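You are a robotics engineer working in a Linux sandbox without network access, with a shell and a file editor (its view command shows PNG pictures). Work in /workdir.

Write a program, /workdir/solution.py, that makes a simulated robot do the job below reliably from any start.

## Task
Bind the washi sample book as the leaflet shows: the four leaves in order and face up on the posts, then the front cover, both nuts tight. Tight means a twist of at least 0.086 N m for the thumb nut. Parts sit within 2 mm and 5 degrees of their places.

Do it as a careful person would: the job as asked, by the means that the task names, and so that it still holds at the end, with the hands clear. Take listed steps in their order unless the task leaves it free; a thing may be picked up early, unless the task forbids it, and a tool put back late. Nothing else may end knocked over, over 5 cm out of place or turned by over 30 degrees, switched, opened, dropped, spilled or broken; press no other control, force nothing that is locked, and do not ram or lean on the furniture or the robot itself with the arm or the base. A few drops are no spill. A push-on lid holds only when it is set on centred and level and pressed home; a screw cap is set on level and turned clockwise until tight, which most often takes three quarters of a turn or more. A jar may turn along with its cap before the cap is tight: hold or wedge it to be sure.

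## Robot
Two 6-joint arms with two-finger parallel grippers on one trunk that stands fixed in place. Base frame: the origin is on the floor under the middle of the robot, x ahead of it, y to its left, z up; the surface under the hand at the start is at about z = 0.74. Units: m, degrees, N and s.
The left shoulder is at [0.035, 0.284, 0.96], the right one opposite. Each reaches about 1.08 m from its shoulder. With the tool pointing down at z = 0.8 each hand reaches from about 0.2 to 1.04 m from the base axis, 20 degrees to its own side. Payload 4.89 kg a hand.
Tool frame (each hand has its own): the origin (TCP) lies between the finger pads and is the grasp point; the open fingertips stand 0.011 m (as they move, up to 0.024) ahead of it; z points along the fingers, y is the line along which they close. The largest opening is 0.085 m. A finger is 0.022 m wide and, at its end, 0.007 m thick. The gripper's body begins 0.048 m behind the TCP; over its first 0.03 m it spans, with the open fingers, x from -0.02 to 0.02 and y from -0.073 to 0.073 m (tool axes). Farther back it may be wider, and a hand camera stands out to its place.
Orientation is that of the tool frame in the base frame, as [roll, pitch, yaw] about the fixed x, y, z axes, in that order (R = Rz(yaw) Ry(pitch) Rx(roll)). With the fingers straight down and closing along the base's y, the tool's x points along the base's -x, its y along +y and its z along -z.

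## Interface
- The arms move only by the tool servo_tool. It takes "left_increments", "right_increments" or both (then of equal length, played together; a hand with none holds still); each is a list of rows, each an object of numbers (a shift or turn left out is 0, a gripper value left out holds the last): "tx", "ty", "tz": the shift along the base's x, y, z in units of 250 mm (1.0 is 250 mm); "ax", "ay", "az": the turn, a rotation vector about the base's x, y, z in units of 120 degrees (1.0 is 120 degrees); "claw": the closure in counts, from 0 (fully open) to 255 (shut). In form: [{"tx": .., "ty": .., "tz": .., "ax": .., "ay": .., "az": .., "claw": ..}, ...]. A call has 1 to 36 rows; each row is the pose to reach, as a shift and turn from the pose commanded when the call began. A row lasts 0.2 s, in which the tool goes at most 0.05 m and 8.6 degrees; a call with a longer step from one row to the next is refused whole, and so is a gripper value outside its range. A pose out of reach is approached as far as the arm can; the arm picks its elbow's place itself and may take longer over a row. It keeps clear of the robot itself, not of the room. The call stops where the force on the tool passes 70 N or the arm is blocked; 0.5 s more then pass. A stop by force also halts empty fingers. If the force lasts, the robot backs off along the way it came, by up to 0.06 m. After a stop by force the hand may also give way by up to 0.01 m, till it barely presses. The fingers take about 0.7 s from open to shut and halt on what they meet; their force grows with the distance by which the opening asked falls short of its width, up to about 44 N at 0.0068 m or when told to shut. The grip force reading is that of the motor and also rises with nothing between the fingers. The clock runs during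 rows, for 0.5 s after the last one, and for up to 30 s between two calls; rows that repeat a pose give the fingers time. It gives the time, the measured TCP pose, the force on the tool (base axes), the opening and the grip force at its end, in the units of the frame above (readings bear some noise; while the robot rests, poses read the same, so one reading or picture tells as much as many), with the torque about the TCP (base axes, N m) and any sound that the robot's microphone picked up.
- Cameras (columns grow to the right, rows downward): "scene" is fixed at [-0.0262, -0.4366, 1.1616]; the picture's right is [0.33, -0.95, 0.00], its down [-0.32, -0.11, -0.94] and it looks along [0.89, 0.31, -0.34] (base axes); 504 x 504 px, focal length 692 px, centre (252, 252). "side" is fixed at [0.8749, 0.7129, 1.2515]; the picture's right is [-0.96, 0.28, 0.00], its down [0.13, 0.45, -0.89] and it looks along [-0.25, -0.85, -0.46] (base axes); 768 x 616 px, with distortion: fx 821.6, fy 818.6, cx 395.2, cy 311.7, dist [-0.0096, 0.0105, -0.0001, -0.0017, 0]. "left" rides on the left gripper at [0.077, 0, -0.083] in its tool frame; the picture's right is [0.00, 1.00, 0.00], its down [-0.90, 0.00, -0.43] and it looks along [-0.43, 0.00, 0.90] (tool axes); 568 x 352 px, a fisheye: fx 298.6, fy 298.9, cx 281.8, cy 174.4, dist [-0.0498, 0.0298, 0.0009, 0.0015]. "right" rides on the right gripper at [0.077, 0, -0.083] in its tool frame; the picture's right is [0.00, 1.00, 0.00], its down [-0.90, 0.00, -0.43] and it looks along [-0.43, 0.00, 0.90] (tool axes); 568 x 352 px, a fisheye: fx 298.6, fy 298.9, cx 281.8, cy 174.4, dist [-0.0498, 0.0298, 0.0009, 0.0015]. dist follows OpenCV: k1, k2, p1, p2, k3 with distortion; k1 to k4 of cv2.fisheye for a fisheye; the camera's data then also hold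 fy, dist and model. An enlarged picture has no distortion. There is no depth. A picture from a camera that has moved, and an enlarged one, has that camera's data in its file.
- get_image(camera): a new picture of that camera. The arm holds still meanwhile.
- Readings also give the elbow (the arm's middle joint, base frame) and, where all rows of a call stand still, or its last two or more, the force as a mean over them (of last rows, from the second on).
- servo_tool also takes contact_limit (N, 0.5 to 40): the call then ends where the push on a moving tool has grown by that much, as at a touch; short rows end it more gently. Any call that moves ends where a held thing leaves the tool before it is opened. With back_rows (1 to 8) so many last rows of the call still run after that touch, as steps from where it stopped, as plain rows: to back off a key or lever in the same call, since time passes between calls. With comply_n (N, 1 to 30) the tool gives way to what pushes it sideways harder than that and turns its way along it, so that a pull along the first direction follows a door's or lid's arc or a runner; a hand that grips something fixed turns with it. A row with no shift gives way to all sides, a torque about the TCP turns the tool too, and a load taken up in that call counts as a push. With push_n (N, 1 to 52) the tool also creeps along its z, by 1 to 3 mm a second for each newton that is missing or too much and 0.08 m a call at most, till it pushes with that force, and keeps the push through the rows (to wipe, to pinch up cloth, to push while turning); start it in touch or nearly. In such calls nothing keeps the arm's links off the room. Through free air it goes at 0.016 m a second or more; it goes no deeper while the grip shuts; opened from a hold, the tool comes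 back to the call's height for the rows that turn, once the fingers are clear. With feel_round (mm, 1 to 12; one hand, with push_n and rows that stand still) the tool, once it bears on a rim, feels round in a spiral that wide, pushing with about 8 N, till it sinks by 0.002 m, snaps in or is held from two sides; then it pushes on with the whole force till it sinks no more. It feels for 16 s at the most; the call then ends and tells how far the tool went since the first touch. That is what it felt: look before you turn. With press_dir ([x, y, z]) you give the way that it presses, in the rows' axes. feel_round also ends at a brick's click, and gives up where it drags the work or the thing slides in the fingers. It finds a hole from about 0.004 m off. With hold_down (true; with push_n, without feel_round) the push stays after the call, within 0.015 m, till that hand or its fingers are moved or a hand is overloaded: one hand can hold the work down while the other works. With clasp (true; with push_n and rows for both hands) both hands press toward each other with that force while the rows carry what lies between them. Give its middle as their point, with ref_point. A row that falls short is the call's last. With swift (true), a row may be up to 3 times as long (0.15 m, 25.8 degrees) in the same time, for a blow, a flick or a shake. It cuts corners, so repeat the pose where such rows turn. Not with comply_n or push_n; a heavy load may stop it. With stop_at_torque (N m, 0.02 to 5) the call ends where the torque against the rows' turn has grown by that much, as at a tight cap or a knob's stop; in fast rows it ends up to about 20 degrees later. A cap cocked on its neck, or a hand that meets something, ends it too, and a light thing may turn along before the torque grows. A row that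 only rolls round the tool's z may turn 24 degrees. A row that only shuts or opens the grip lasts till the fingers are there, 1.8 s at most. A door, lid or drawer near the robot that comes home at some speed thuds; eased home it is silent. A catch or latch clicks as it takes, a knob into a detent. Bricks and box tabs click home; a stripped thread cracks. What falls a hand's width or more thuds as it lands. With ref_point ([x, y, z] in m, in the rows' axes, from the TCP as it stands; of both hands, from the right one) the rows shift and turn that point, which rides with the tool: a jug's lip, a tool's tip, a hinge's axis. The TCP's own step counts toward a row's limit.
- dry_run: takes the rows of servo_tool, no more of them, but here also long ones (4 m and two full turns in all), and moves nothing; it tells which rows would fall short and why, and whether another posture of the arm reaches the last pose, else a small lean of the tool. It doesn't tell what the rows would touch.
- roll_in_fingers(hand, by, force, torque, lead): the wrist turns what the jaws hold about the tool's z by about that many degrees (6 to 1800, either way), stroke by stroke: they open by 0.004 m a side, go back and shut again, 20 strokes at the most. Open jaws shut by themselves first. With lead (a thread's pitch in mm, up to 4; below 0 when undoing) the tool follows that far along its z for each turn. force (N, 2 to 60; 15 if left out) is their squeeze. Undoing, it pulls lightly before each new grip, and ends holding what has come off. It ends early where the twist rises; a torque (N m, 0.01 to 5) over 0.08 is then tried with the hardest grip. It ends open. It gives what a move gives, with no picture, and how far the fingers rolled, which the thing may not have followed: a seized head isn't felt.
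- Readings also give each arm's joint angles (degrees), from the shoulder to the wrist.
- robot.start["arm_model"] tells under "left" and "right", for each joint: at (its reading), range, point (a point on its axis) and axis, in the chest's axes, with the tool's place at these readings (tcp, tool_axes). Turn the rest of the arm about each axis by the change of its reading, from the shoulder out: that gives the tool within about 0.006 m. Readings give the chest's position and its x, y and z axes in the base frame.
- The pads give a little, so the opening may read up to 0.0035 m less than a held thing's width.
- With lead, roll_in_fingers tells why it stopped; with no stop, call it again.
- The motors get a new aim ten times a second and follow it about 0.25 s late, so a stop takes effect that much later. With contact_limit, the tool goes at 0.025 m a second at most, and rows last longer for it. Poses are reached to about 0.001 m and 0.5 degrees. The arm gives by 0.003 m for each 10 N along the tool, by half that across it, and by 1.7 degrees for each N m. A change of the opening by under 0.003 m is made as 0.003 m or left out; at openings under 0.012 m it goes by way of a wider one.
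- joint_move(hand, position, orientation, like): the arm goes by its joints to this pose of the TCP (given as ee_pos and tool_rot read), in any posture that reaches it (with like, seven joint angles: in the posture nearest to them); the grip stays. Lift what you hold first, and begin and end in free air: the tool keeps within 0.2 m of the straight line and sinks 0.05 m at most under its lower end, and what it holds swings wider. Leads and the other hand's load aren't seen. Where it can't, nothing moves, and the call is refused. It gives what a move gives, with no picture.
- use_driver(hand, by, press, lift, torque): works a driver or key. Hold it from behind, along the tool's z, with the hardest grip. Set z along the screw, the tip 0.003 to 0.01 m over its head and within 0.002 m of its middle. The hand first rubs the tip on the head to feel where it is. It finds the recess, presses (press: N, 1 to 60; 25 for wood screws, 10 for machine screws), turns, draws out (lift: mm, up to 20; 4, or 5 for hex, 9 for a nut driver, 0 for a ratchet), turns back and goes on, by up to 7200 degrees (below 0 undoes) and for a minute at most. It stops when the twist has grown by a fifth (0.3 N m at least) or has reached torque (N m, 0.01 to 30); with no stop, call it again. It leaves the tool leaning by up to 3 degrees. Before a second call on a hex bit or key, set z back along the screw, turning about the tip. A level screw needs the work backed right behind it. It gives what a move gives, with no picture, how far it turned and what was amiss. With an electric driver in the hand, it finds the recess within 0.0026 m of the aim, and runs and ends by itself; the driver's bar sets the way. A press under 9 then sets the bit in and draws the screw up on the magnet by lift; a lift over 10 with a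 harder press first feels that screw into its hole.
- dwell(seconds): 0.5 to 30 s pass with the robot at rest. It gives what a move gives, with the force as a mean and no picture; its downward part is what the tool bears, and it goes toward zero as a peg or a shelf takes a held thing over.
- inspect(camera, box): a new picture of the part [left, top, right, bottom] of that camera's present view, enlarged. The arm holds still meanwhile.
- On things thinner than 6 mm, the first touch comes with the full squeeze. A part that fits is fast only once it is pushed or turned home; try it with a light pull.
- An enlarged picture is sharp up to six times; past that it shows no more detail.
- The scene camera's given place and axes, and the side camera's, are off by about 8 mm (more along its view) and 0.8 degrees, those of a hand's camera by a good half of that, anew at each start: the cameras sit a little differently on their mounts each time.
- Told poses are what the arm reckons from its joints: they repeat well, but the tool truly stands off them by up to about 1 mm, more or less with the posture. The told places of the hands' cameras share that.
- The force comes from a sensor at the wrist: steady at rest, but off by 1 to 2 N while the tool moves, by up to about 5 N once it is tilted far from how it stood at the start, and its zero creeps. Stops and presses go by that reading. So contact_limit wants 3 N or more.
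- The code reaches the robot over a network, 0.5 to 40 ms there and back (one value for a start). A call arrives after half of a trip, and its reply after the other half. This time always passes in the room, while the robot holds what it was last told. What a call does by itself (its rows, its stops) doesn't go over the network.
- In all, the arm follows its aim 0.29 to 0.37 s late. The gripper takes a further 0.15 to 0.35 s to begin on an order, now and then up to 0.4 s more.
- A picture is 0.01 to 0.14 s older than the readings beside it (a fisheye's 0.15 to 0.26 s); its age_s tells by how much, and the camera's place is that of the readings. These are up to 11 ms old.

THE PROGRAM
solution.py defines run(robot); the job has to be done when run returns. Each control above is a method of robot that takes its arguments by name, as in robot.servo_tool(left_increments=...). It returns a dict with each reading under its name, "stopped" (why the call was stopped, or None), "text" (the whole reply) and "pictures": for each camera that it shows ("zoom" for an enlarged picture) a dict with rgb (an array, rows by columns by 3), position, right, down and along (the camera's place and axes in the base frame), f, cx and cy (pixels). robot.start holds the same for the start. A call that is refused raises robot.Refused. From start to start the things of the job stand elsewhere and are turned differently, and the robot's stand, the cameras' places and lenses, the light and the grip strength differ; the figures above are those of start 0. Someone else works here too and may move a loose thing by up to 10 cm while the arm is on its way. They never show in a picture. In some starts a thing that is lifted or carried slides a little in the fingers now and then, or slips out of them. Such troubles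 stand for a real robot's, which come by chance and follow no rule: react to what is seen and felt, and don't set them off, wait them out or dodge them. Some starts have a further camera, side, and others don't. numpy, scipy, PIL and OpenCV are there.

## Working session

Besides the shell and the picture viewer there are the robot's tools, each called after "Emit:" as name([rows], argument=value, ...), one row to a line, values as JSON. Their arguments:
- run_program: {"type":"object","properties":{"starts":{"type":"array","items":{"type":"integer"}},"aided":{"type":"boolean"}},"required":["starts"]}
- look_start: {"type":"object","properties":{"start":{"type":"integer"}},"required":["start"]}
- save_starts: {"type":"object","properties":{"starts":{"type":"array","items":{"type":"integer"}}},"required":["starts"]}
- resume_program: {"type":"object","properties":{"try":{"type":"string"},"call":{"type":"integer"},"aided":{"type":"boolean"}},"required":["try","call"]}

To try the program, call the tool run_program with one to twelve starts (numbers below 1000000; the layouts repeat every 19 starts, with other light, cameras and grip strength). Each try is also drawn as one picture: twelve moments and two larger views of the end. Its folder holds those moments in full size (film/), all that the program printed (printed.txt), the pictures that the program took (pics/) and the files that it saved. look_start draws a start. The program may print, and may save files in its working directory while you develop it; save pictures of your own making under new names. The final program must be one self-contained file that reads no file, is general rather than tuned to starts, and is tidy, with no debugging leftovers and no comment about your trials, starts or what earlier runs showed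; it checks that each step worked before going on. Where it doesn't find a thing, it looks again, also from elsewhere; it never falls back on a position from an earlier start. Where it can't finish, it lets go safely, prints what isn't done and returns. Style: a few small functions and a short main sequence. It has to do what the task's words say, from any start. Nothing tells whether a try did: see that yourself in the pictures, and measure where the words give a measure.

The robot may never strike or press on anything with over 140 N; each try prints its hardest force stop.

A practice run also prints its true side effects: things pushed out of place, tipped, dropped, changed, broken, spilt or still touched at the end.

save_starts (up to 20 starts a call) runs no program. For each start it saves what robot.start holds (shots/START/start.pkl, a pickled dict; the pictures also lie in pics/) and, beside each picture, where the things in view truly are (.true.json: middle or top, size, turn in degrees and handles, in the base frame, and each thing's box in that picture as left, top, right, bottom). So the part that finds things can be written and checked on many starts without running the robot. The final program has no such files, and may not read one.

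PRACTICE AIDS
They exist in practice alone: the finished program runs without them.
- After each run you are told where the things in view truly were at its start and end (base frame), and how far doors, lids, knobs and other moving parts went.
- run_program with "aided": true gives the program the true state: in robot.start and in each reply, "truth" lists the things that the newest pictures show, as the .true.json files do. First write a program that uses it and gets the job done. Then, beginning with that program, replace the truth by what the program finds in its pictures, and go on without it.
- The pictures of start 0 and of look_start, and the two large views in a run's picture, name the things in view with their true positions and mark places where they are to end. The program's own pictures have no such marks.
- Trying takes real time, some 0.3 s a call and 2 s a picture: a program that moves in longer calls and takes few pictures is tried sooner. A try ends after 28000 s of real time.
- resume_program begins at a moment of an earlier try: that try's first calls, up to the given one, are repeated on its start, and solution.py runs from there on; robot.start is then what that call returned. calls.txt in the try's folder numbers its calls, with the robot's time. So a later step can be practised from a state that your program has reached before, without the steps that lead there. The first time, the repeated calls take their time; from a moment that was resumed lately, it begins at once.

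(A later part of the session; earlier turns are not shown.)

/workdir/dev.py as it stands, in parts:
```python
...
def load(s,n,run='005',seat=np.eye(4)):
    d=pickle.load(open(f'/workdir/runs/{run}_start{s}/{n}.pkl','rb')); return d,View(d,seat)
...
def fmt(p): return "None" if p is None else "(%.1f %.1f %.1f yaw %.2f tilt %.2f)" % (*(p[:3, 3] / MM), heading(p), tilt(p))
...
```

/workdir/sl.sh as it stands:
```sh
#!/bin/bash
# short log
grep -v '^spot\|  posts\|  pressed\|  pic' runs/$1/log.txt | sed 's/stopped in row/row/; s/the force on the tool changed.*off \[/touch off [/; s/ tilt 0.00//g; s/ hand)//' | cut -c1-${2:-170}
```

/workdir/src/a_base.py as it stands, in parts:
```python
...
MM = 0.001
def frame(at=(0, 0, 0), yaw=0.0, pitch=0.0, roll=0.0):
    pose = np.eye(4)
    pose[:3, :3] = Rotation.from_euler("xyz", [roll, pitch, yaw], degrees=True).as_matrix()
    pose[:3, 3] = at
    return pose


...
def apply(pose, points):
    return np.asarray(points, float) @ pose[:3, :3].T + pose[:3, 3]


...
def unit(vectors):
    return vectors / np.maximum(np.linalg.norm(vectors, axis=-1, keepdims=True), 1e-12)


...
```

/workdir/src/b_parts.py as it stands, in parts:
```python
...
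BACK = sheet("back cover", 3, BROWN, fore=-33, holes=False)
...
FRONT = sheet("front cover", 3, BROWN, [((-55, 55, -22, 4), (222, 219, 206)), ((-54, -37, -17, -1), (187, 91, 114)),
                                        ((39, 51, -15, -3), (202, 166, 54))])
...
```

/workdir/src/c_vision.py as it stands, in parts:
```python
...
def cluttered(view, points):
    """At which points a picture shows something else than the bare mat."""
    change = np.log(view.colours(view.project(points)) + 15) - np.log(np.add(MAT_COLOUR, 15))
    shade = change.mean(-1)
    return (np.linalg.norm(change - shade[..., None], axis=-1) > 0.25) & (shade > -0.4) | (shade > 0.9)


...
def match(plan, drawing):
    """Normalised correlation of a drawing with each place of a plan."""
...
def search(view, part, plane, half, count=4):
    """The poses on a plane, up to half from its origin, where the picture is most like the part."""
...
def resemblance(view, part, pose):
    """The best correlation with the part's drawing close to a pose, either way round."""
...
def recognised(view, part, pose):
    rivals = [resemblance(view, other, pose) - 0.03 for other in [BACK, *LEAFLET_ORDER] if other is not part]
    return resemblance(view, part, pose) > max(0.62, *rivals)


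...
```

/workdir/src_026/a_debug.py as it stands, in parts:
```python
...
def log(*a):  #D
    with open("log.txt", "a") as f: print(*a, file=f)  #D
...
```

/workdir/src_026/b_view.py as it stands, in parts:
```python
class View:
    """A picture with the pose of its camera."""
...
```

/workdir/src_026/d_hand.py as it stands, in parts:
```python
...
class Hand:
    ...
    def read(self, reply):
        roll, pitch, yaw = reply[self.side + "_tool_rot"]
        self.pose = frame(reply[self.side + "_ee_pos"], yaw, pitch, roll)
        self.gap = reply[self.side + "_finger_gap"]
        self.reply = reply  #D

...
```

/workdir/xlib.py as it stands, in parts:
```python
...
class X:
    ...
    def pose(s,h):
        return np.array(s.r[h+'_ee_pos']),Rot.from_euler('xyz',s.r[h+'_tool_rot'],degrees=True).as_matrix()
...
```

View /workdir/runs/030_start26/film.png

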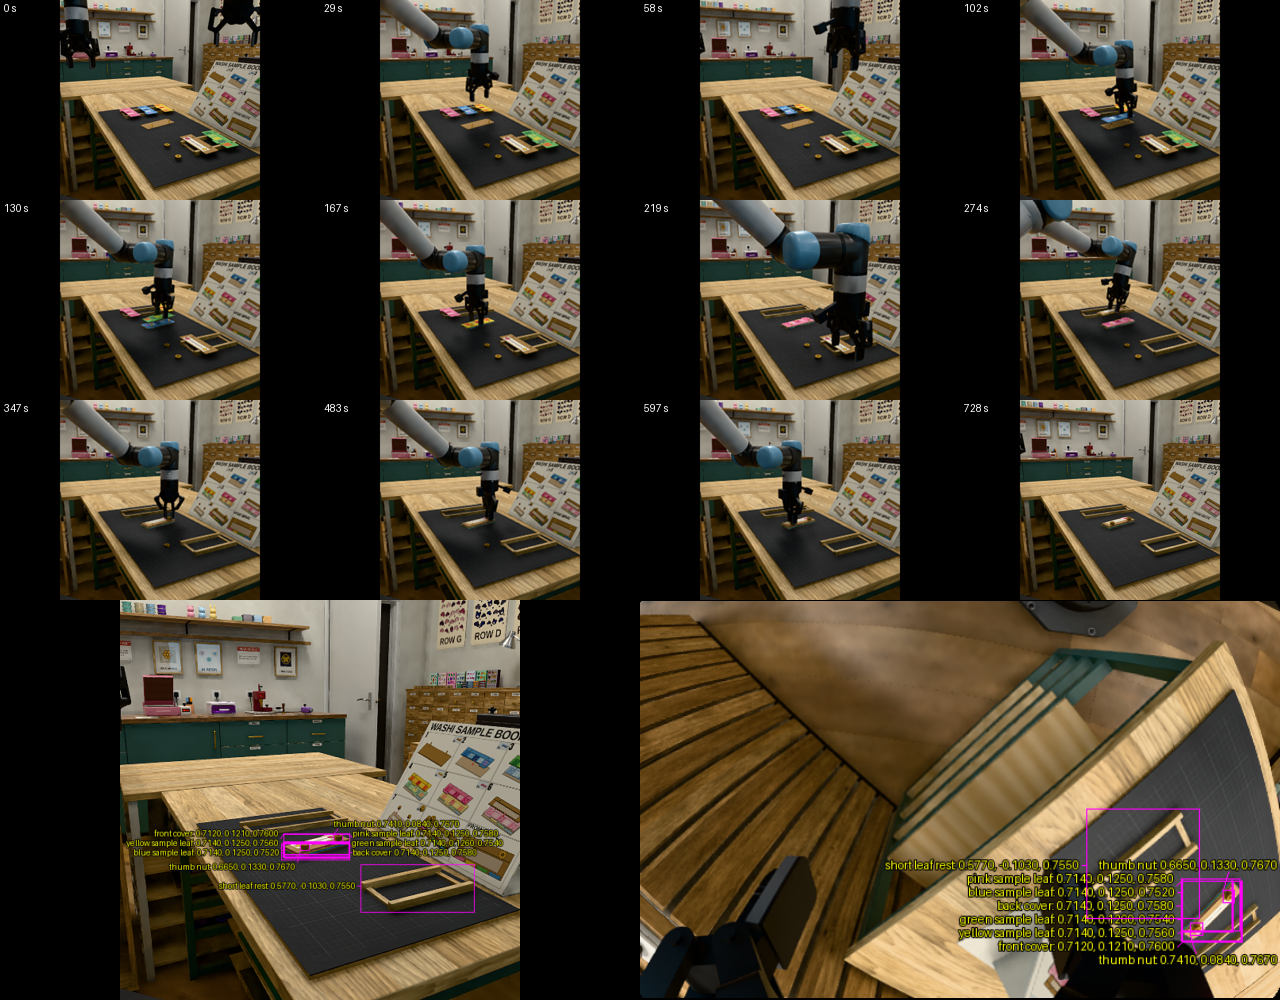

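```bash
cd /workdir && ./sl.sh 030_start26 200 | head -120; cat runs/030_start26/printed.txt
```

```text
  measure back cover (714.6 127.5 742.1 yaw -34.92 tilt 0.49) [1.   0.83 0.86 1.  ] like 0.94 True
  measure back cover (714.4 129.5 742.0 yaw -34.97 tilt 0.14) [1. 1. 1. 1.] like 0.96 True
   STOP left 21.0 row 17 (left: touch off [-0.23 -0.16 24.1 ] F [0.3, -0.5, 1.2] T [0.08, 0.08, 0.03] gap 0.0180 grip 0.1
  measure back cover (707.9 123.7 741.7 yaw 144.97 tilt 0.60) [1. 1. 1. 1.] like 0.95 True
calib left [-2.34  2.95 -8.11] [-0.05  0.44 -0.33] (708.9 122.0 750.8 yaw 145.53 tilt 0.21) [0.09 0.17 0.63]
  measure back cover (704.2 120.7 752.9 yaw -34.99 tilt 0.64) [0.97 1.   0.64 1.  ] like 0.93 True
  measure back cover (714.5 110.7 753.0 yaw 145.03 tilt 0.59) [1. 1. 1. 1.] like 0.97 True
   STOP right 47.6 row 16 (right: touch off [-0.37  0.72 24.8 ] F [-0.4, -0.7, 0.6] T [0.06, -0.06, 0.0] gap 0.0187 grip 0.1
  measure back cover (720.2 125.1 752.7 yaw 144.99 tilt 0.38) [1.   1.   0.43 1.  ] like 0.89 True
calib right [10.35 -0.51  1.66] [-0.17  0.58 -0.2 ] (708.9 121.5 751.5 yaw 145.43 tilt 0.17) [0.06 0.11 0.25]
preplan blue leaf left 0 0 0 0.89 [0 0 0 0 0 0]
  measure blue leaf (852.3 230.4 764.1 yaw -132.82 tilt 0.18) [1.   1.   1.   1.   0.17 1.  ] like 0.90 True
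on stack? (-56.2 -171.1 11.3 yaw 81.76)
preplan blue leaf left 0 0 0 0.88 [0 0 0 0 0 0]
gripped sheet -0.1 F [-0.1, -0.2, 1.1] T [0.05, 0.01, 0.01] gap 0.0499 grip 18.9
   STOP left 77.1 row 8 (left: the held thing left the tool; the commanded pose is now the measured one off [35.93 24.64 -0.07] F [0.7, 0.4, -0.2] T [-0.03, 0.13, 0.0] gap 0.0473 grip 0.1
RECOVER
  measure back cover (713.5 128.8 750.6 yaw -34.54) [1. 1. 1. 1.] like 0.95 True
  post [0.1 0.  0. ] margin 2.11
  post [0.1 0.  0. ] margin 1.90
  book (708.9 121.5 751.5 yaw 145.43) -> (709.0 122.2 750.6 yaw 145.46)
preplan blue leaf left 0 0 0 0.85 [0 0 0 0 0 0]
  measure blue leaf (816.3 213.4 764.7 yaw -165.04 tilt 1.49) [1.   1.   1.   1.   0.5  0.58] like 0.86 True
on stack? (-36.7 -136.0 11.9 yaw 49.50)
plan blue leaf left 0 0 -39 1.27 [0.07 0.   0.14 0.32 0.18 0.18]
gripped sheet -0.1 F [0.2, 0.2, 0.4] T [-0.03, 0.05, 0.02] gap 0.0499 grip 19.5
  measure blue leaf (737.2 197.4 784.1 yaw 146.04 tilt 1.55) [1.   0.84 1.   1.   0.58 0.67] like 0.81 True
  measure back cover (709.2 121.7 750.1 yaw 145.58) [0.91 0.77 1.   0.64] like 0.87 True
  post [ 0.15 -0.5   0.  ] margin 1.68
  post [-0.05 -0.3   0.  ] margin 2.13
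  book (709.0 122.2 750.6 yaw 145.46) -> (709.3 121.3 750.1 yaw 145.55)
held (39.3 0.1 16.1 yaw 0.14 tilt 0.22) -> (39.0 -0.0 16.4 yaw -0.24 tilt 1.77)
   aim [0.13 0.18 0.46] yaw -0.07
lowered 13.4 F [-0.3, -0.1, -0.3] T [0.02, -0.02, 0.0] gap 0.0499 grip 20.1
  measure blue leaf (709.2 121.4 752.6 yaw 145.64) [0.96 0.98 0.   1.   0.58 0.75] like 0.83 True
on stack? (0.1 -0.1 -0.2 yaw 0.09)
preplan green leaf left 0 0 -13 0.97 [0 0 0 0 0]
  measure green leaf (608.5 -133.6 763.5 yaw -137.76 tilt 0.15) [1.   0.97 1.   1.   0.75 1.  ] like 0.86 True
on stack? (-61.2 267.2 8.7 yaw 76.69)
preplan green leaf left 0 0 -13 0.97 [0 0 0 0 0]
gripped sheet -0.1 F [0.9, 0.2, 0.7] T [-0.01, 0.16, 0.03] gap 0.0499 grip 19.4
  measure green leaf (757.9 182.0 782.5 yaw 145.89 tilt 4.52) [0.88 0.83 1.   0.79 0.92 0.67] like 0.73 True
  measure blue leaf (709.4 121.1 752.8 yaw 145.75) [0.9  0.8  1.   0.71 0.83 0.75] like 0.87 True
  post [-0.4   0.45  0.  ] margin 1.82
  post [-0.1   0.55  0.  ] margin 2.38
  book (709.3 121.3 750.1 yaw 145.55) -> (709.2 121.6 750.8 yaw 145.59)
held (12.8 0.3 16.7 yaw -0.14 tilt 0.14) -> (13.0 0.1 19.2 yaw -0.29 tilt 4.11)
   aim [ 0.25  0.69 -0.26] yaw -0.03
   aim [-0.45 -0.71 -0.26] yaw -0.03
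   aim [ 0.25  0.69 -0.16] yaw -0.03
lowered 13.2 F [0.8, 0.0, -0.9] T [-0.01, 0.15, 0.03] gap 0.0499 grip 19.1
  measure green leaf (708.5 122.7 754.3 yaw 145.65) [0.88 0.8  1.   1.   0.58 0.67] like 0.86 True
on stack? (1.2 -0.5 -0.5 yaw 0.06)
preplan yellow leaf left 0 0 13 1.11 [0 0 0 0 0]
  measure yellow leaf (915.5 166.6 763.8 yaw -136.80 tilt 0.27) [0.94 0.94 1.   1.   0.5  0.92] like 0.88 True
on stack? (-144.7 -153.8 7.0 yaw 77.62)
preplan yellow leaf left 0 0 13 1.10 [0 0 0 0 0]
gripped sheet -0.1 F [-0.5, -0.6, 0.0] T [0.11, -0.06, 0.02] gap 0.0499 grip 19.2
  measure yellow leaf (780.4 167.4 784.9 yaw 145.93 tilt 0.12) [0.86 0.69 1.   1.   0.5  0.33] like 0.82 True
  measure yellow leaf (779.7 166.7 786.0 yaw 145.92 tilt 9.38) [0.86 0.59 0.38 0.12 0.08 0.25] like 0.81 True
  measure yellow leaf (780.5 167.6 785.0 yaw 145.93 tilt 1.96) [0.86 0.66 1.   0.46 0.   0.42] like 0.82 True
  measure yellow leaf (780.4 167.4 784.9 yaw 145.93 tilt 0.12) [0.86 0.69 1.   1.   0.5  0.33] like 0.82 True
  measure yellow leaf (780.4 167.4 784.9 yaw 145.93 tilt 0.13) [0.86 0.69 1.   1.   0.5  0.33] like 0.82 True
  measure green leaf (708.8 122.8 754.7 yaw 145.82) [0.91 0.8  1.   0.75 0.67 0.75] like 0.85 True
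  post [ 0.25 -1.    0.  ] margin 1.60
  post [ 0.5 -0.8  0. ] margin 1.89
  book (709.2 121.6 750.8 yaw 145.59) -> (709.2 121.9 750.7 yaw 145.63)
held (-13.2 0.5 16.7 yaw 0.20 tilt 0.28) -> (-13.3 0.2 16.8 yaw -0.03 tilt 0.34)
   aim [-0.4  -0.12 -0.46] yaw 0.20
lowered 10.3 F [-0.6, -0.6, 1.4] T [0.1, -0.05, 0.0] gap 0.0499 grip 18.9
  measure yellow leaf (709.4 121.6 756.6 yaw 145.60) [1.   0.97 1.   1.   0.75 0.42] like 0.91 True
on stack? (-0.3 0.1 -0.2 yaw -0.03)
preplan pink leaf left 0 0 0 0.80 [0 0 0 0 0 0]
  measure pink leaf (788.6 294.2 763.7 yaw -131.93 tilt 0.26) [1.   1.   1.   1.   0.42 0.92] like 0.88 True
on stack? (31.8 -187.0 4.9 yaw 82.44)
preplan pink leaf left 0 0 0 0.80 [0 0 0 0 0 0]
gripped sheet -0.1 F [-0.7, 0.6, 1.5] T [-0.05, -0.09, 0.02] gap 0.0499 grip 19.2
  measure pink leaf (768.3 175.4 784.9 yaw 145.88 tilt 0.40) [0.87 0.84 1.   1.   0.83 0.58] like 0.83 True
  measure yellow leaf (709.6 121.4 756.7 yaw 145.61) [0.94 0.8  1.   0.62 0.67 0.5 ] like 0.90 True
  post [-0.5  0.6  0. ] margin 1.70
  post [-0.3   0.55  0.  ] margin 2.13
  book (709.2 121.9 750.7 yaw 145.63) -> (709.2 122.0 750.7 yaw 145.57)
held (0.4 0.4 16.6 yaw -0.17 tilt 0.22) -> (0.2 0.1 16.6 yaw -0.28 tilt 0.52)
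   aim [-0.19  0.21 -0.22] yaw 0.09
lowered 7.7 F [-0.5, 0.2, 0.2] T [0.0, -0.05, 0.02] gap 0.0499 grip 18.8
  measure pink leaf (709.4 122.0 758.6 yaw 145.52) [1.   1.   1.   1.   0.75 0.75] like 0.88 True
on stack? (-0.1 -0.1 -0.2 yaw -0.05)
preplan front cover left 0 0 0 0.80 [0 0 0 0 0 0 0 0 0]
  measure front cover (371.2 -113.4 759.1 yaw -46.85 tilt 7.30) [0.35 0.99 0.   0.08 0.   0.  ] like 0.72 True
  measure front cover (360.1 -104.9 752.6 yaw -44.68 tilt 0.55) [0.57 1.   0.   0.   0.   0.  ] like 0.74 True
  measure front cover (359.4 -104.6 751.4 yaw -44.34 tilt 1.37) [0.59 1.   0.   0.   0.   0.  ] like 0.73 True
  measure front cover (355.7 -98.6 753.9 yaw -44.73 tilt 17.19) [0.54 0.96 0.08 0.   0.   0.  ] like 0.74 True
  measure front cover (362.0 -105.5 752.3 yaw -44.25 tilt 16.80) [0.58 1.   0.   0.   0.   0.  ] like 0.74 True
  measure front cover (359.6 -103.3 751.6 yaw -44.21 tilt 15.77) [0.62 1.   0.   0.   0.   0.  ] like 0.74 True
  measure front cover (362.4 -106.7 763.8 yaw -44.74 tilt 15.78) [0.61 1.   0.04 0.   0.   0.  ] like 0.76 True
  measure front cover (360.3 -104.7 762.2 yaw -44.73 tilt 14.26) [0.64 1.   0.   0.   0.   0.  ] like 0.75 True
  measure front cover (358.4 -103.2 760.3 yaw -44.38 tilt 13.09) [0.62 1.   0.   0.   0.   0.  ] like 0.75 True
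  measure front cover (370.8 -115.7 752.0 yaw -44.29 tilt 1.86) [0.61 1.   0.54 0.   0.   0.  ] like 0.70 True
  measure front cover (354.5 -99.9 751.2 yaw -44.21 tilt 1.83) [0.57 0.97 0.   0.   0.   0.  ] like 0.74 True
  measure front cover (361.0 -106.2 751.2 yaw -44.22 tilt 1.83) [0.59 1.   0.   0.   0.   0.  ] like 0.73 True
  measure front cover (361.3 -103.0 760.3 yaw -46.94 tilt 7.78) [0.28 0.81 0.   0.   0.   0.  ] like 0.74 True
  measure front cover (361.3 -103.3 759.3 yaw -46.78 tilt 7.25) [0.3  0.83 0.   0.   0.   0.  ] like 0.74 True
  measure front cover (352.5 -97.6 751.9 yaw -44.50 tilt 0.81) [0.51 0.94 0.42 0.   0.   0.  ] like 0.74 True
on stack? (144.8 387.4 -9.8 yaw 170.14 tilt 1.86)
plan front cover left 180 18 0 5.67 [0.85 0.85 0.85 0.85 0.85 0.85 0.85 0.85 0.8 ]
gripped sheet -2.7 F [-1.1, 0.6, 0.7] T [-0.09, -0.07, 0.01] gap 0.0473 grip 0.0
PUSH [  0. -30.   0.] 0.4
RECOVER
  measure pink leaf (708.8 122.3 758.7 yaw 145.46) [0.04 0.98 1.   1.   0.75 0.67] like 0.88 True
  post [-0.35  0.05  0.  ] margin 1.88
  post [-0.15 -0.1   0.  ] margin 1.74
  book (709.2 122.0 750.7 yaw 145.57) -> (708.6 122.2 750.7 yaw 145.47)
preplan front cover left 0 0 0 0.80 [0 0 0 0 0 0 0 0 0]
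  measure front cover (545.2 -70.1 763.9 yaw -132.81 tilt 0.17) [0.88 0.87 1.   1.   0.67 0.83] like 0.87 True
on stack? (25.5 251.1 2.1 yaw 81.73)
plan front cover left 0 18 0 2.70 [0.21 0.59 0.61 0.32 0.27 0.32 0.48 0.54 0.36]
gripped sheet -0.1 F [0.0, -0.1, 1.1] T [0.04, -0.02, 0.03] gap 0.0499 grip 19.0
  measure front cover (774.2 171.9 785.2 yaw 145.63 tilt 0.43) [0.86 0.86 1.   0.33 0.92 0.67] like 0.83 True
  measure pink leaf (709.5 121.9 758.9 yaw 145.53) [0.99 0.8  1.   0.   0.67 0.67] like 0.80 True
  post [-0.35  0.55  0.  ] margin 1.47
The book is bound and both nuts are tight.
```

```bash
cd /workdir && cat dev.py && grep -n "spot front" runs/030_start26/log.txt | cut -c1-400; python3 - <<'P'
import pickle,cv2,numpy as np
ims=[]
for n in ['p021_survey','p022_survey','p026_find_sheet']:
    d=pickle.load(open(f'runs/030_start26/{n}.pkl','rb'))
    im=np.asarray(d['rgb'])[:,:,::-1]
    ims.append(cv2.resize(im,(int(im.shape[1]*400/im.shape[0]),400)))
cv2.imwrite('v/m.png',np.hstack(ims))
P
```

```text
import pickle,time,glob,os,sys
for f in ('a_base','b_parts','b_view','c_vision'): exec(open(f'/workdir/src/{f}.py').read())
np.set_printoptions(precision=2,suppress=True,linewidth=200)
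PARTS={'back':BACK,'blue':BLUE,'green':GREEN,'yellow':YELLOW,'pink':PINK,'front':FRONT,'thumb':NUT}
def load(s,n,run='005',seat=np.eye(4)):
    d=pickle.load(open(f'/workdir/runs/{run}_start{s}/{n}.pkl','rb')); return d,View(d,seat)
def tpose(t):
    k=t['name'].split()[0]
    z={'back':.751}.get(k,t['foot_top_z'][1])
    return frame([*t['centre'][:2],z],t['yaw'])@frame((0,0.004*(k not in('front','thumb')),0))
def overlay(v,P,pose,img=None,col=(255,0,0)):
    img=np.ascontiguousarray(v.picture['rgb']).copy() if img is None else img
    for p in v.project(apply(pose,P.points)):
        if np.all(abs(p)<5000): cv2.circle(img,tuple(np.round(p*16).astype(int).tolist()),14,col,-1,cv2.LINE_AA,4)
    return img
def show(ims,cols=4,sc=0.7,out='v/m.png'):
    ims=[cv2.resize(np.asarray(i,np.uint8),None,fx=sc,fy=sc,interpolation=cv2.INTER_AREA) for i in ims]
    H=max(i.shape[0] for i in ims);W=max(i.shape[1] for i in ims)
    M=np.zeros((H*((len(ims)+cols-1)//cols),W*cols,3),np.uint8)
    for k,i in enumerate(ims): M[k//cols*H:k//cols*H+i.shape[0],k%cols*W:k%cols*W+i.shape[1]]=i
    cv2.imwrite(out,M[...,::-1])
def L(f):
    d=pickle.load(open(sorted(glob.glob(f'/workdir/runs/{f}*.pkl'))[0],'rb')); return d,View(d,d['tool']@d['mount'])
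def fmt(p): return "None" if p is None else "(%.1f %.1f %.1f yaw %.2f tilt %.2f)" % (*(p[:3, 3] / MM), heading(p), tilt(p))
def crop(v,tip,found=None,half=7*MM,step=0.06*MM,r=1.5*MM):
    i=np.clip(v.plan(frame(tip),half,step),0,255).astype(np.uint8)
    if found is not None:
        c=(found-tip)[:2]/step+len(i)//2
        cv2.circle(i,tuple(np.round(c*16).astype(int).tolist()),int(r/step*16),(255,0,0),1,cv2.LINE_AA,4)
    return i
122:spot front cover [('(709.1 125.2 758.8 yaw 145.00 tilt 0.00)', 0.7), ('(399.0 -112.3 758.8 yaw 135.00 tilt 0.00)', 0.67), ('(790.1 294.2 758.8 yaw -130.00 tilt 0.00)', 0.65), ('(371.4 -84.7 758.8 yaw 135.00 tilt 0.00)', 0.63)]
151:spot front cover [('(547.9 -70.8 759.5 yaw -135.00 tilt 0.00)', 0.83), ('(707.2 122.9 759.5 yaw 145.00 tilt 0.00)', 0.68), ('(690.1 402.3 759.5 yaw 45.00 tilt 0.00)', 0.61), ('(435.5 151.9 759.5 yaw 45.00 tilt 0.00)', 0.59)]
```

View /workdir/v/m.png

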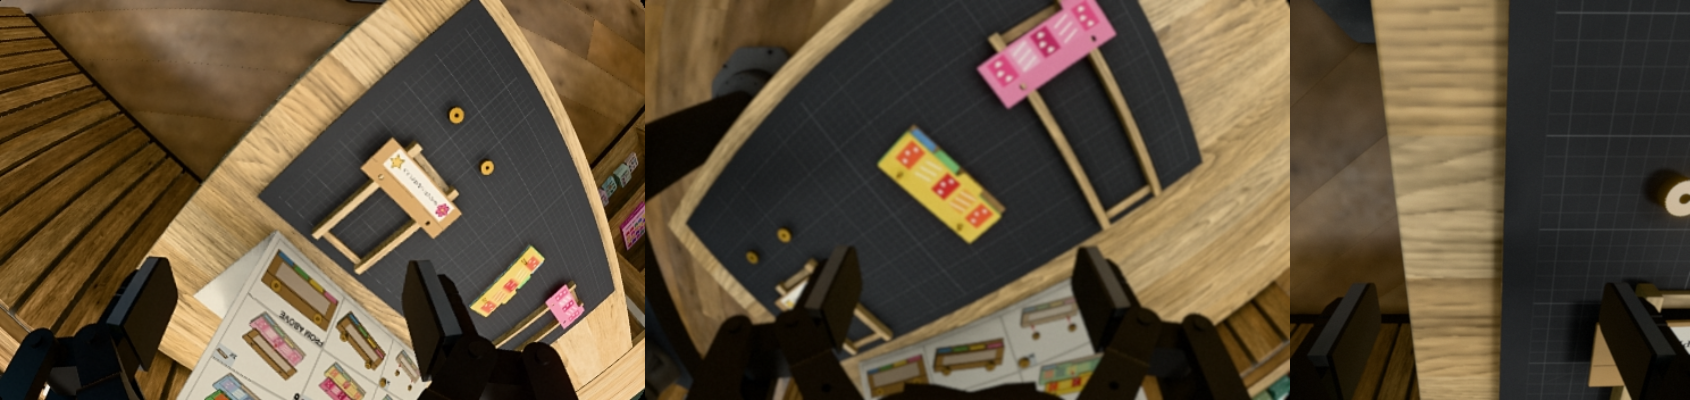

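```bash
cd /workdir && python3 - <<'P'
import glob,re,collections
import numpy as np
rows=[]
for f in sorted(glob.glob('runs/0[12][0-9]_start*/log.txt')+glob.glob('runs/030*/log.txt')):
    L=open(f).read().split('\n')
    for i,l in enumerate(L):
        if l.startswith('  pic') and 'find_sheet' in l:
            ms=[]
            j=i+1
            while j<len(L) and L[j].startswith('  measure'):
                m=re.search(r'measure (\w+).*\[(.*)\] like ([\d.]+) (\w+)',L[j])
                if m: ms.append((m[1],np.array(m[2].split(),float),float(m[3]),m[4]=='True'))
                j+=1
            ok=[m for m in ms if np.sort(m[1][:4])[-3:].min()>0.5 and m[3]]
            if ok:
                b=max(ok,key=lambda m:m[1].mean())
                rows.append((f.split('/')[1],l.split()[1],b))
print(len(rows))
for r in sorted(rows,key=lambda r:r[2][2])[:25]: print(r[0],r[1],r[2][0],r[2][1],r[2][2])
print()
for r in sorted(rows,key=lambda r:r[2][1][4:].max())[:12]: print(r[0],r[1],r[2][0],r[2][1],r[2][2])
print()
for r in sorted(rows,key=lambda r:r[2][1].mean())[:12]: print(r[0],r[1],r[2][0],r[2][1],r[2][2])
P
```

```text
246
024_start16 12 blue [0.94 0.8  0.79 0.96 0.25 0.42] 0.63
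024_start16 30 pink [0.88 0.89 1.   1.   0.33 0.42] 0.69
030_start26 26 front [0.61 1.   0.54 0.   0.   0.  ] 0.7
024_start16 27 pink [1.   0.94 1.   1.   0.67 0.08] 0.72
024_start7 17 blue [1. 1. 1. 1. 1. 1.] 0.74
024_start7 21 blue [1.   1.   1.   1.   0.92 1.  ] 0.74
017_start16 9 blue [0.99 0.95 1.   1.   0.5  0.33] 0.75
024_start16 16 blue [0.99 1.   1.   1.   0.5  0.92] 0.75
024_start7 46 yellow [0.94 0.92 1.   0.83 0.83 0.33] 0.75
024_start7 50 yellow [0.93 1.   1.   1.   0.75 1.  ] 0.75
024_start7 54 yellow [1.   1.   1.   1.   0.67 0.58] 0.76
024_start16 37 front [0.97 1.   1.   0.79 1.   0.92] 0.77
024_start7 24 blue [1.   1.   1.   1.   0.92 0.92] 0.77
023_start16 9 blue [0.97 0.97 1.   1.   0.67 0.08] 0.78
024_start16 9 blue [0.97 0.97 1.   1.   0.67 0.17] 0.78
024_start7 58 yellow [0.86 1.   1.   1.   0.5  0.67] 0.78
023_start2 43 blue [1. 1. 1. 1. 1. 1.] 0.79
024_start16 44 front [1.   0.94 1.   1.   1.   1.  ] 0.79
024_start7 32 blue [1.   1.   1.   1.   0.58 0.67] 0.79
017_start14 16 yellow [0.62 0.91 1.   1.   1.   0.25] 0.81
017_start7 21 yellow [0.91 0.94 1.   0.96 0.83 0.5 ] 0.81
017_start7 25 yellow [0.91 0.92 1.   1.   0.83 0.67] 0.81
017_start7 28 yellow [0.86 0.94 1.   0.92 0.83 0.67] 0.81
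017_start7 31 yellow [0.91 0.92 1.   0.96 0.83 0.58] 0.81
017_start7 35 yellow [0.91 0.92 1.   1.   0.75 0.75] 0.81

030_start26 26 front [0.61 1.   0.54 0.   0.   0.  ] 0.7
023_start2 98 pink [1.   1.   0.   1.   0.17 0.  ] 0.87
024_start16 12 blue [0.94 0.8  0.79 0.96 0.25 0.42] 0.63
024_start16 30 pink [0.88 0.89 1.   1.   0.33 0.42] 0.69
030_start23 16 green [0.96 0.83 1.   0.96 0.42 0.42] 0.88
017_start16 9 blue [0.99 0.95 1.   1.   0.5  0.33] 0.75
024_start2 17 blue [0.96 1.   1.   1.   0.58 0.58] 0.88
024_start2 25 yellow [0.94 1.   1.   0.75 0.58 0.5 ] 0.86
030_start26 12 blue [1.   1.   1.   1.   0.5  0.58] 0.86
023_start16 9 blue [0.97 0.97 1.   1.   0.67 0.08] 0.78
023_start2 88 pink [1.   1.   1.   1.   0.67 0.08] 0.87
023_start2 107 pink [1.   1.   1.   0.79 0.5  0.67] 0.89

030_start26 26 front [0.61 1.   0.54 0.   0.   0.  ] 0.7
023_start2 98 pink [1.   1.   0.   1.   0.17 0.  ] 0.87
024_start16 12 blue [0.94 0.8  0.79 0.96 0.25 0.42] 0.63
023_start7 20 yellow [0.48 0.89 1.   1.   0.42 0.67] 0.84
024_start16 30 pink [0.88 0.89 1.   1.   0.33 0.42] 0.69
030_start23 16 green [0.96 0.83 1.   0.96 0.42 0.42] 0.88
024_start7 39 yellow [0.48 0.89 1.   1.   0.5  0.75] 0.84
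023_start16 9 blue [0.97 0.97 1.   1.   0.67 0.08] 0.78
024_start16 27 pink [1.   0.94 1.   1.   0.67 0.08] 0.72
030_start27 15 yellow [0.48 0.89 1.   1.   0.33 1.  ] 0.83
023_start2 88 pink [1.   1.   1.   1.   0.67 0.08] 0.87
017_start10 16 yellow [0.58 0.86 1.   1.   1.   0.33] 0.86
```

```bash
cd /workdir && ls runs | tr '\n' ' '; ls runs/*/p*_survey.pkl | wc -l; ls shots | tr '\n' ' '; du -sh runs; df -h . | tail -1
```

```text
002_start0 003_start0 004_start0 005_start0 005_start1 005_start10 005_start2 005_start6 005_start7 006_start1 007_start1 008_start1 009_start1 010_start1 011_start1 012_start1 013_start1 014_start1 015_start1 016_start0 016_start2 016_start3 016_start4 016_start5 016_start6 017_start10 017_start11 017_start12 017_start13 017_start14 017_start15 017_start16 017_start17 017_start18 017_start7 017_start8 017_start9 018_start9 019_start16 020_start16 021_start16 022_start16 023_start11 023_start13 023_start16 023_start2 023_start7 023_start9 024_start16 024_start2 024_start7 024_start9 025_start2 026_start9 027_start9 028_start9 029_start2 030_start20 030_start21 030_start22 030_start23 030_start24 030_start25 030_start26 030_start27 379
0 1 10 11 12 13 14 15 16 17 18 19 2 3 4 5 6 7 8 9 3.7G	runs
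/dev/vda        252G  5.2G   76G   7% /
```

```bash
cd /workdir && python3 - <<'P'
import glob,re,collections
import numpy as np
rows=[]
for f in sorted(glob.glob('runs/02[3-9]_start*/log.txt')+glob.glob('runs/030*/log.txt')):
    L=open(f).read().split('\n')
    cur=None
    groups=collections.OrderedDict()
    for i,l in enumerate(L):
        if l.startswith('  pic'): cur=(l.split()[1],l.split()[2])
        m=re.search(r'measure (\w+).*\[(.*)\] like ([\d.]+) (\w+)',l)
        if m: groups.setdefault((cur,m[1]),[]).append((np.array(m[2].split(),float),float(m[3]),m[4]=='True'))
    for k,ms in groups.items():
        ok=[m for m in ms if np.sort(m[0][:4])[-3:].min()>0.5 and m[2]]
        if ok: rows.append((f.split('/')[1],k,max(ok,key=lambda m:m[0].mean())))
        else: print('none',f.split('/')[1],k,max(ms,key=lambda m:m[0].mean()))
print(len(rows))
for r in sorted(rows,key=lambda r:r[2][0][:4].sum())[:25]: print(r[0],r[1],r[2][0],r[2][1],round(r[2][0][:4].sum(),2))
P
```

```text
none 023_start16 (('27', 'check_book'), 'blue') (array([0.99, 0.38, 1.  , 1.  , 0.25, 0.58]), 0.58, False)
none 023_start16 (('30', 'find_sheet'), 'green') (array([0.93, 0.97, 0.04, 0.25, 0.17, 0.  ]), 0.82, True)
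none 023_start16 (('31', 'find_sheet'), 'green') (array([0.91, 0.92, 0.04, 0.25, 0.17, 0.  ]), 0.83, True)
none 023_start16 (('33', 'find_sheet'), 'green') (array([0.96, 0.89, 0.04, 0.  , 0.42, 0.  ]), 0.81, True)
none 023_start16 (('35', 'find_sheet'), 'green') (array([0.93, 0.92, 0.08, 0.25, 0.17, 0.  ]), 0.82, True)
none 023_start16 (('38', 'find_sheet'), 'green') (array([0.93, 0.86, 0.04, 0.21, 0.17, 0.  ]), 0.82, True)
none 023_start16 (('40', 'find_sheet'), 'green') (array([0.93, 0.89, 0.04, 0.29, 0.17, 0.  ]), 0.82, True)
none 023_start16 (('42', 'find_sheet'), 'green') (array([0.99, 0.88, 0.08, 0.  , 0.42, 0.  ]), 0.82, True)
none 023_start2 (('16', 'check_book'), 'back') (array([0.14, 0.81, 0.07, 0.  ]), 0.68, True)
none 023_start2 (('20', 'check_book'), 'back') (array([0.01, 0.03, 0.  , 0.04]), 0.55, False)
none 023_start2 (('24', 'check_book'), 'back') (array([1., 0., 0., 0.]), 0.75, True)
none 023_start2 (('30', 'check_book'), 'back') (array([0.17, 0.84, 0.04, 0.  ]), 0.68, True)
none 023_start2 (('35', 'check_book'), 'back') (array([0.51, 0.  , 0.04, 0.  ]), 0.51, False)
none 023_start2 (('39', 'check_book'), 'back') (array([0., 0., 0., 0.]), 0.67, True)
none 023_start2 (('52', 'thread_sheet'), 'blue') (array([0.45, 0.73, 0.  , 0.04, 0.  , 0.  ]), 0.55, False)
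none 023_start2 (('59', 'thread_sheet'), 'blue') (array([0.1 , 0.02, 0.  , 0.04, 0.  , 0.17]), 0.53, False)
none 023_start2 (('63', 'thread_sheet'), 'blue') (array([0.07, 0.03, 0.  , 0.08, 0.  , 0.17]), 0.53, False)
none 023_start2 (('67', 'thread_sheet'), 'blue') (array([0.09, 0.02, 0.  , 0.  , 0.  , 0.17]), 0.53, False)
none 023_start2 (('72', 'thread_sheet'), 'blue') (array([0.12, 0.02, 0.  , 0.08, 0.  , 0.17]), 0.53, False)
none 023_start2 (('91', 'check_book'), 'yellow') (array([0.83, 0.56, 0.08, 0.08, 0.17, 0.  ]), 0.57, False)
none 023_start2 (('99', 'thread_sheet'), 'yellow') (array([0.93, 0.36, 0.79, 1.  , 0.58, 0.75]), 0.54, False)
none 023_start2 (('100', 'check_book'), 'yellow') (array([0.87, 0.55, 1.  , 1.  , 0.67, 0.5 ]), 0.72, False)
none 023_start7 (('25', 'check_book'), 'yellow') (array([1.  , 0.69, 1.  , 1.  , 0.58, 0.67]), 0.7, False)
none 023_start7 (('27', 'check_book'), 'yellow') (array([0.  , 0.03, 0.  , 0.08, 0.  , 0.  ]), 0.46, False)
none 023_start7 (('29', 'check_book'), 'yellow') (array([0.65, 0.59, 0.  , 0.  , 0.17, 0.  ]), 0.65, True)
none 023_start7 (('35', 'find_sheet'), 'front') (array([0.99, 0.7 , 0.04, 0.  , 0.  , 0.  ]), 0.73, True)
none 023_start9 (('23', 'check_book'), 'yellow') (array([0.52, 0.53, 1.  , 1.  , 0.67, 0.58]), 0.68, False)
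none 024_start16 (('22', 'find_sheet'), 'yellow') (array([0.99, 0.5 , 0.  , 1.  , 0.58, 0.75]), 0.53, False)
none 024_start16 (('42', 'check_book'), 'pink') (array([0.49, 0.72, 1.  , 0.5 , 0.  , 0.67]), 0.6, False)
none 024_start7 (('15', 'check_book'), 'back') (array([0.09, 0.12, 0.14, 0.18]), 0.56, False)
none 024_start7 (('48', 'check_book'), 'green') (array([1.  , 0.14, 1.  , 0.92, 0.75, 0.5 ]), 0.61, False)
none 024_start7 (('71', 'find_sheet'), 'yellow') (array([0.93, 0.34, 0.  , 0.04, 0.  , 0.  ]), 0.55, False)
none 024_start9 (('23', 'check_book'), 'yellow') (array([1.  , 0.53, 1.  , 1.  , 0.83, 0.67]), 0.68, False)
668
030_start26 (('26', 'find_sheet'), 'front') [0.61 1.   0.54 0.   0.   0.  ] 0.7 2.15
023_start2 (('41', 'check_book'), 'back') [0.   0.9  0.82 0.64] 0.63 2.36
023_start2 (('59', 'thread_sheet'), 'green') [0.71 0.67 0.   1.   1.   0.67] 0.73 2.38
023_start2 (('67', 'thread_sheet'), 'green') [0.71 0.67 0.   1.   0.92 0.67] 0.74 2.38
023_start16 (('21', 'thread_sheet'), 'green') [0.8  0.59 0.   1.   0.83 1.  ] 0.78 2.39
023_start2 (('72', 'thread_sheet'), 'green') [0.71 0.69 0.   1.   1.   1.  ] 0.75 2.4
023_start16 (('20', 'thread_sheet'), 'green') [0.8  0.61 0.   1.   1.   1.  ] 0.78 2.41
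023_start2 (('52', 'thread_sheet'), 'green') [0.77 0.69 0.   1.   1.   0.75] 0.76 2.46
023_start2 (('63', 'thread_sheet'), 'green') [0.77 0.7  0.   1.   1.   1.  ] 0.78 2.47
023_start16 (('20', 'thread_sheet'), 'blue') [0.81 0.67 0.   1.   0.58 0.67] 0.67 2.48
023_start16 (('21', 'thread_sheet'), 'blue') [0.81 0.67 0.   1.   0.58 0.58] 0.67 2.48
023_start2 (('89', 'thread_sheet'), 'yellow') [0.9  0.59 0.   1.   0.58 0.08] 0.77 2.49
023_start2 (('82', 'thread_sheet'), 'blue') [0.84 0.7  0.   1.   0.67 0.67] 0.73 2.54
023_start9 (('22', 'thread_sheet'), 'yellow') [0.96 0.7  1.   0.   0.58 0.67] 0.85 2.66
023_start13 (('26', 'thread_sheet'), 'yellow') [0.93 0.7  1.   0.04 0.5  0.42] 0.86 2.67
023_start9 (('32', 'thread_sheet'), 'pink') [0.93 0.75 1.   0.   0.67 0.33] 0.78 2.68
023_start2 (('90', 'see_bound'), 'pink') [1.   0.86 0.04 0.79 0.17 0.08] 0.88 2.69
024_start9 (('10', 'thread_sheet'), 'back') [0.91 0.78 1.   0.  ] 0.9 2.69
023_start11 (('23', 'thread_sheet'), 'pink') [0.94 0.78 1.   0.   0.67 0.58] 0.77 2.72
030_start27 (('19', 'thread_sheet'), 'yellow') [0.94 0.84 1.   0.   0.25 0.42] 0.85 2.78
030_start26 (('30', 'thread_sheet'), 'pink') [0.99 0.8  1.   0.   0.67 0.67] 0.8 2.79
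023_start2 (('37', 'check_book'), 'back') [0.74 0.99 0.07 1.  ] 0.65 2.8
024_start7 (('14', 'thread_sheet'), 'blue') [0.99 0.86 0.   1.   0.83 0.67] 0.79 2.85
023_start2 (('44', 'thread_sheet'), 'back') [0.91 0.67 0.29 1.  ] 0.71 2.87
023_start2 (('89', 'thread_sheet'), 'pink') [0.87 0.83 0.17 1.   0.58 1.  ] 0.82 2.87
```

```bash
cd /workdir && cat > t10.py <<'P'
from dev import *
def log(*a): pass
import dev; dev.log=log
import sys
files=sorted(glob.glob('runs/030_*/p*_survey.pkl')+glob.glob('runs/017_*/p*_survey.pkl')+glob.glob('runs/016_*/p*_survey.pkl'))
files=files[int(sys.argv[1])::2]
for f in files:
    d=pickle.load(open(f,'rb'))
    if 'mount' not in d: continue
    v=View(d,d['tool']@d['mount']); mat=d['mat']
    for part in (FRONT,BACK):
        middle = v.pose[:2, 3] + 0.15 * unit(v.pose[:2, 2])
        poses = search(v, part, frame((*middle, mat + (3 if part is BACK else 11) * MM)), 0.42)
        sur = (part.points + 12 * MM * part.normals)[part.side < 4]
        for p in poses:
            if recognised(v,part,p):
                c=cluttered(v,apply(p,sur)); s=part.side[part.side<4]
                print(f.split('/')[1],f.split('/')[2][:4],part.name[:5],fmt(p),'%.2f'%resemblance(v,part,p),'%.2f'%c.mean(),np.bincount(s,c)/np.bincount(s),flush=True)
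P
(timeout 550 python3 t10.py 0 > /tmp/a0.txt & timeout 550 python3 t10.py 1 > /tmp/a1.txt; wait); cat /tmp/a0.txt /tmp/a1.txt | wc -l; cat /tmp/a0.txt /tmp/a1.txt | grep front | sort -k11,11n | cut -c1-150 | awk '{print}' | sed 's/tilt 0.00//' | awk 'NR<=50'
```

```text
631
017_start12 p001 front (529.3 -381.5 759.0 yaw 130.00 ) 0.62 0.61 [0.97 0.   0.92 1.  ]
017_start7 p020 front (385.7 -103.1 758.5 yaw 135.00 ) 0.62 0.63 [1. 0. 1. 1.]
030_start24 p044 front (489.3 136.0 759.1 yaw 45.00 ) 0.62 0.63 [1. 0. 1. 1.]
030_start24 p044 front (802.1 436.5 759.1 yaw 55.00 ) 0.62 0.27 [0.36 0.   0.5  0.54]
016_start0 p025 front (521.3 -381.8 759.3 yaw 130.00 ) 0.63 0.52 [0.67 0.06 0.92 1.  ]
016_start0 p046 front (777.8 -49.8 759.0 yaw 115.00 ) 0.63 0.00 [0. 0. 0. 0.]
016_start5 p038 front (499.1 143.5 759.5 yaw 45.00 ) 0.63 0.62 [1.   0.   1.   0.96]
017_start16 p001 front (545.4 125.9 759.0 yaw 45.00 ) 0.63 0.47 [0.71 0.   1.   0.62]
017_start7 p030 front (546.5 -68.0 758.5 yaw -130.00 ) 0.63 0.34 [0.22 0.46 0.71 0.  ]
017_start7 p034 front (387.3 -105.3 758.5 yaw 135.00 ) 0.63 0.63 [1. 0. 1. 1.]
030_start20 p042 front (676.4 51.6 758.8 yaw 55.00 ) 0.63 0.04 [0.   0.09 0.   0.04]
030_start27 p001 front (364.5 -156.6 759.0 yaw 135.00 ) 0.63 0.63 [1. 0. 1. 1.]
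016_start2 p049 front (818.7 456.8 758.5 yaw 55.00 ) 0.64 0.45 [0.58 0.   0.79 1.  ]
016_start6 p001 front (348.9 -65.9 759.0 yaw 45.00 ) 0.64 0.63 [1. 0. 1. 1.]
017_start12 p008 front (456.0 -328.4 759.2 yaw -45.00 ) 0.64 0.46 [0.   0.81 0.25 1.  ]
017_start15 p039 front (790.2 426.2 759.0 yaw 55.00 ) 0.64 0.52 [1.   0.   0.75 0.38]
017_start17 p018 front (492.1 138.9 758.6 yaw 45.00 ) 0.64 0.63 [1. 0. 1. 1.]
017_start17 p047 front (490.7 137.1 758.6 yaw 45.00 ) 0.64 0.62 [1.   0.   1.   0.96]
017_start7 p009 front (549.2 -70.1 758.5 yaw -130.00 ) 0.64 0.42 [0.22 0.7  0.62 0.  ]
030_start22 p008 front (455.6 -325.2 758.7 yaw -45.00 ) 0.64 0.52 [0.   0.93 0.33 1.  ]
017_start10 p001 front (315.7 -23.2 759.0 yaw 40.00 ) 0.65 0.64 [1.   0.07 0.88 1.  ]
017_start8 p045 front (424.0 -248.1 758.2 yaw -45.00 ) 0.65 0.63 [0. 1. 1. 1.]
030_start21 p040 front (785.6 409.9 758.7 yaw 55.00 ) 0.65 0.52 [1.   0.   0.75 0.38]
030_start22 p008 front (411.1 -284.9 758.7 yaw -45.00 ) 0.65 0.63 [0. 1. 1. 1.]
016_start2 p038 front (781.9 406.5 758.5 yaw 55.00 ) 0.66 0.55 [1.   0.   0.96 0.46]
016_start3 p008 front (476.8 -347.6 758.7 yaw -45.00 ) 0.66 0.48 [0.   0.88 0.17 1.  ]
017_start12 p040 front (408.5 -294.6 759.2 yaw -45.00 ) 0.66 0.57 [0.   0.84 1.   1.  ]
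017_start16 p017 front (568.8 -309.4 758.9 yaw 25.00 ) 0.66 0.65 [0.67 1.   0.12 0.08]
017_start7 p001 front (383.6 -107.9 759.0 yaw -45.00 ) 0.66 0.63 [0. 1. 1. 1.]
017_start7 p023 front (962.0 323.4 759.7 yaw 165.00 ) 0.66 0.49 [0.12 1.   0.42 0.21]
017_start7 p024 front (388.8 -110.6 758.5 yaw -45.00 ) 0.66 0.63 [0. 1. 1. 1.]
017_start7 p027 front (481.9 -219.4 759.7 yaw -45.00 ) 0.66 0.56 [0.   0.83 1.   1.  ]
030_start21 p041 front (443.0 -329.3 759.6 yaw -45.00 ) 0.66 0.48 [0.   0.59 1.   1.  ]
030_start27 p041 front (474.0 -298.3 758.7 yaw -45.00 ) 0.66 0.63 [0. 1. 1. 1.]
016_start0 p023 front (582.6 -247.7 759.3 yaw -120.00 ) 0.67 0.20 [0.55 0.   0.   0.  ]
016_start2 p049 front (782.6 405.2 758.5 yaw 55.00 ) 0.67 0.51 [0.87 0.   1.   0.42]
017_start12 p040 front (512.4 -398.6 759.2 yaw -45.00 ) 0.67 0.56 [0.   0.81 1.   1.  ]
017_start16 p014 front (447.9 -399.4 758.9 yaw -45.00 ) 0.67 0.52 [0.  0.7 1.  1. ]
017_start17 p001 front (392.0 -162.5 759.0 yaw 135.00 ) 0.67 0.63 [1. 0. 1. 1.]
017_start17 p021 front (549.1 -139.8 759.0 yaw -135.00 ) 0.67 0.48 [0.13 0.81 1.   0.  ]
017_start17 p022 front (385.1 -181.3 758.6 yaw 135.00 ) 0.67 0.63 [1. 0. 1. 1.]
017_start17 p050 front (479.4 -299.7 759.0 yaw -45.00 ) 0.67 0.62 [0.   0.97 1.   1.  ]
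017_start18 p001 front (397.9 -239.4 759.0 yaw -45.00 ) 0.67 0.62 [0.   1.   0.96 1.  ]
017_start18 p040 front (379.9 -263.4 758.2 yaw -50.00 ) 0.67 0.62 [0.   1.   1.   0.96]
017_start7 p008 front (481.7 -219.5 759.7 yaw -45.00 ) 0.67 0.56 [0.   0.81 1.   1.  ]
017_start8 p001 front (375.9 -180.6 759.0 yaw 135.00 ) 0.67 0.63 [1. 0. 1. 1.]
017_start8 p044 front (807.8 441.5 758.5 yaw 55.00 ) 0.67 0.51 [1.   0.   0.75 0.29]
030_start24 p045 front (380.3 -196.5 759.0 yaw -50.00 ) 0.67 0.63 [0. 1. 1. 1.]
030_start26 p022 front (399.0 -112.3 758.8 yaw 135.00 ) 0.67 0.48 [0.94 0.   1.   0.  ]
030_start27 p008 front (376.8 -193.0 758.7 yaw 135.00 ) 0.67 0.63 [1. 0. 1. 1.]
```

```bash
cd /workdir && python3 - <<'P'
import re,numpy as np,collections
R=[]
for l in open('/tmp/a0.txt').readlines()+open('/tmp/a1.txt').readlines():
    m=re.match(r'(\S+) (\S+) (\w+)\s+\((.*?)\) ([\d.]+) ([\d.]+) \[(.*)\]',l)
    R.append((m[1],m[2],m[3],np.array(m[4].split()[:2],float),float(m[5]),float(m[6]),np.array(m[7].split(),float)))
for part in ('front','back'):
    H=np.zeros((9,10),int)
    for r in R:
        if r[2]==part: H[min(int((r[4]-0.6)/0.04),8),min(int(r[5]*10),9)]+=1
    print(part); 
    for k,h in enumerate(H): print('%.2f'%(0.6+0.04*k),h)
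    # worst long side
    H=np.zeros((9,10),int)
    for r in R:
        if r[2]==part: H[min(int((r[4]-0.6)/0.04),8),min(int(r[6][:2].max()*10),9)]+=1
    print('worst long side')
    for k,h in enumerate(H): print('%.2f'%(0.6+0.04*k),h)
P
```

```text
front
0.60 [2 0 1 1 1 1 6 0 0 0]
0.64 [ 0  0  1  0  8 11 18  0  0  0]
0.68 [ 0  0  1  0 12 15 28  0  0  0]
0.72 [ 2  0  0  0  1  0 10  0  0  0]
0.76 [0 0 0 3 4 0 0 0 0 0]
0.80 [ 2  5  4 31 11  2  0  0  0  0]
0.84 [16  3  0 14  8  0  0  0  0  0]
0.88 [3 0 0 0 0 0 0 0 0 0]
0.92 [0 0 0 0 0 0 0 0 0 0]
worst long side
0.60 [2 0 0 1 1 0 1 1 0 6]
0.64 [ 0  0  0  0  0  3  0  2  8 25]
0.68 [ 0  0  0  0  2  3  2  4 12 33]
0.72 [ 2  0  0  0  0  0  0  0  1 10]
0.76 [0 0 0 0 0 0 1 4 2 0]
0.80 [ 1  0  5  1  3  0  8 36  1  0]
0.84 [15  1  0  0  2  2  8 11  2  0]
0.88 [3 0 0 0 0 0 0 0 0 0]
0.92 [0 0 0 0 0 0 0 0 0 0]
back
0.60 [ 0  0  0  1  0  9 12  3  7  7]
0.64 [ 1  0  0  1  7 15 34  5 11 31]
0.68 [ 1  0  0  1 14 21 45  2  0 14]
0.72 [ 0  1  0  0  5 16 49  2  1  0]
0.76 [ 0  0  0  0  4  2 11  1  0  0]
0.80 [3 0 0 0 0 0 0 0 0 0]
0.84 [1 0 3 0 0 0 0 0 0 0]
0.88 [7 0 0 0 0 0 0 0 0 0]
0.92 [58  0  0  0  0  0  0  0  0  0]
worst long side
0.60 [ 0  0  0  0  0  0  1  0  0 38]
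0.64 [ 1  0  0  0  1  2  3  3  7 88]
0.68 [ 1  0  0  1  4  3  1  8 13 67]
0.72 [ 1  0  0  0  0  0  0  1  9 63]
0.76 [ 0  0  0  0  0  0  0  0  2 16]
0.80 [3 0 0 0 0 0 0 0 0 0]
0.84 [1 0 0 0 0 0 2 1 0 0]
0.88 [7 0 0 0 0 0 0 0 0 0]
0.92 [57  0  1  0  0  0  0  0  0  0]
```

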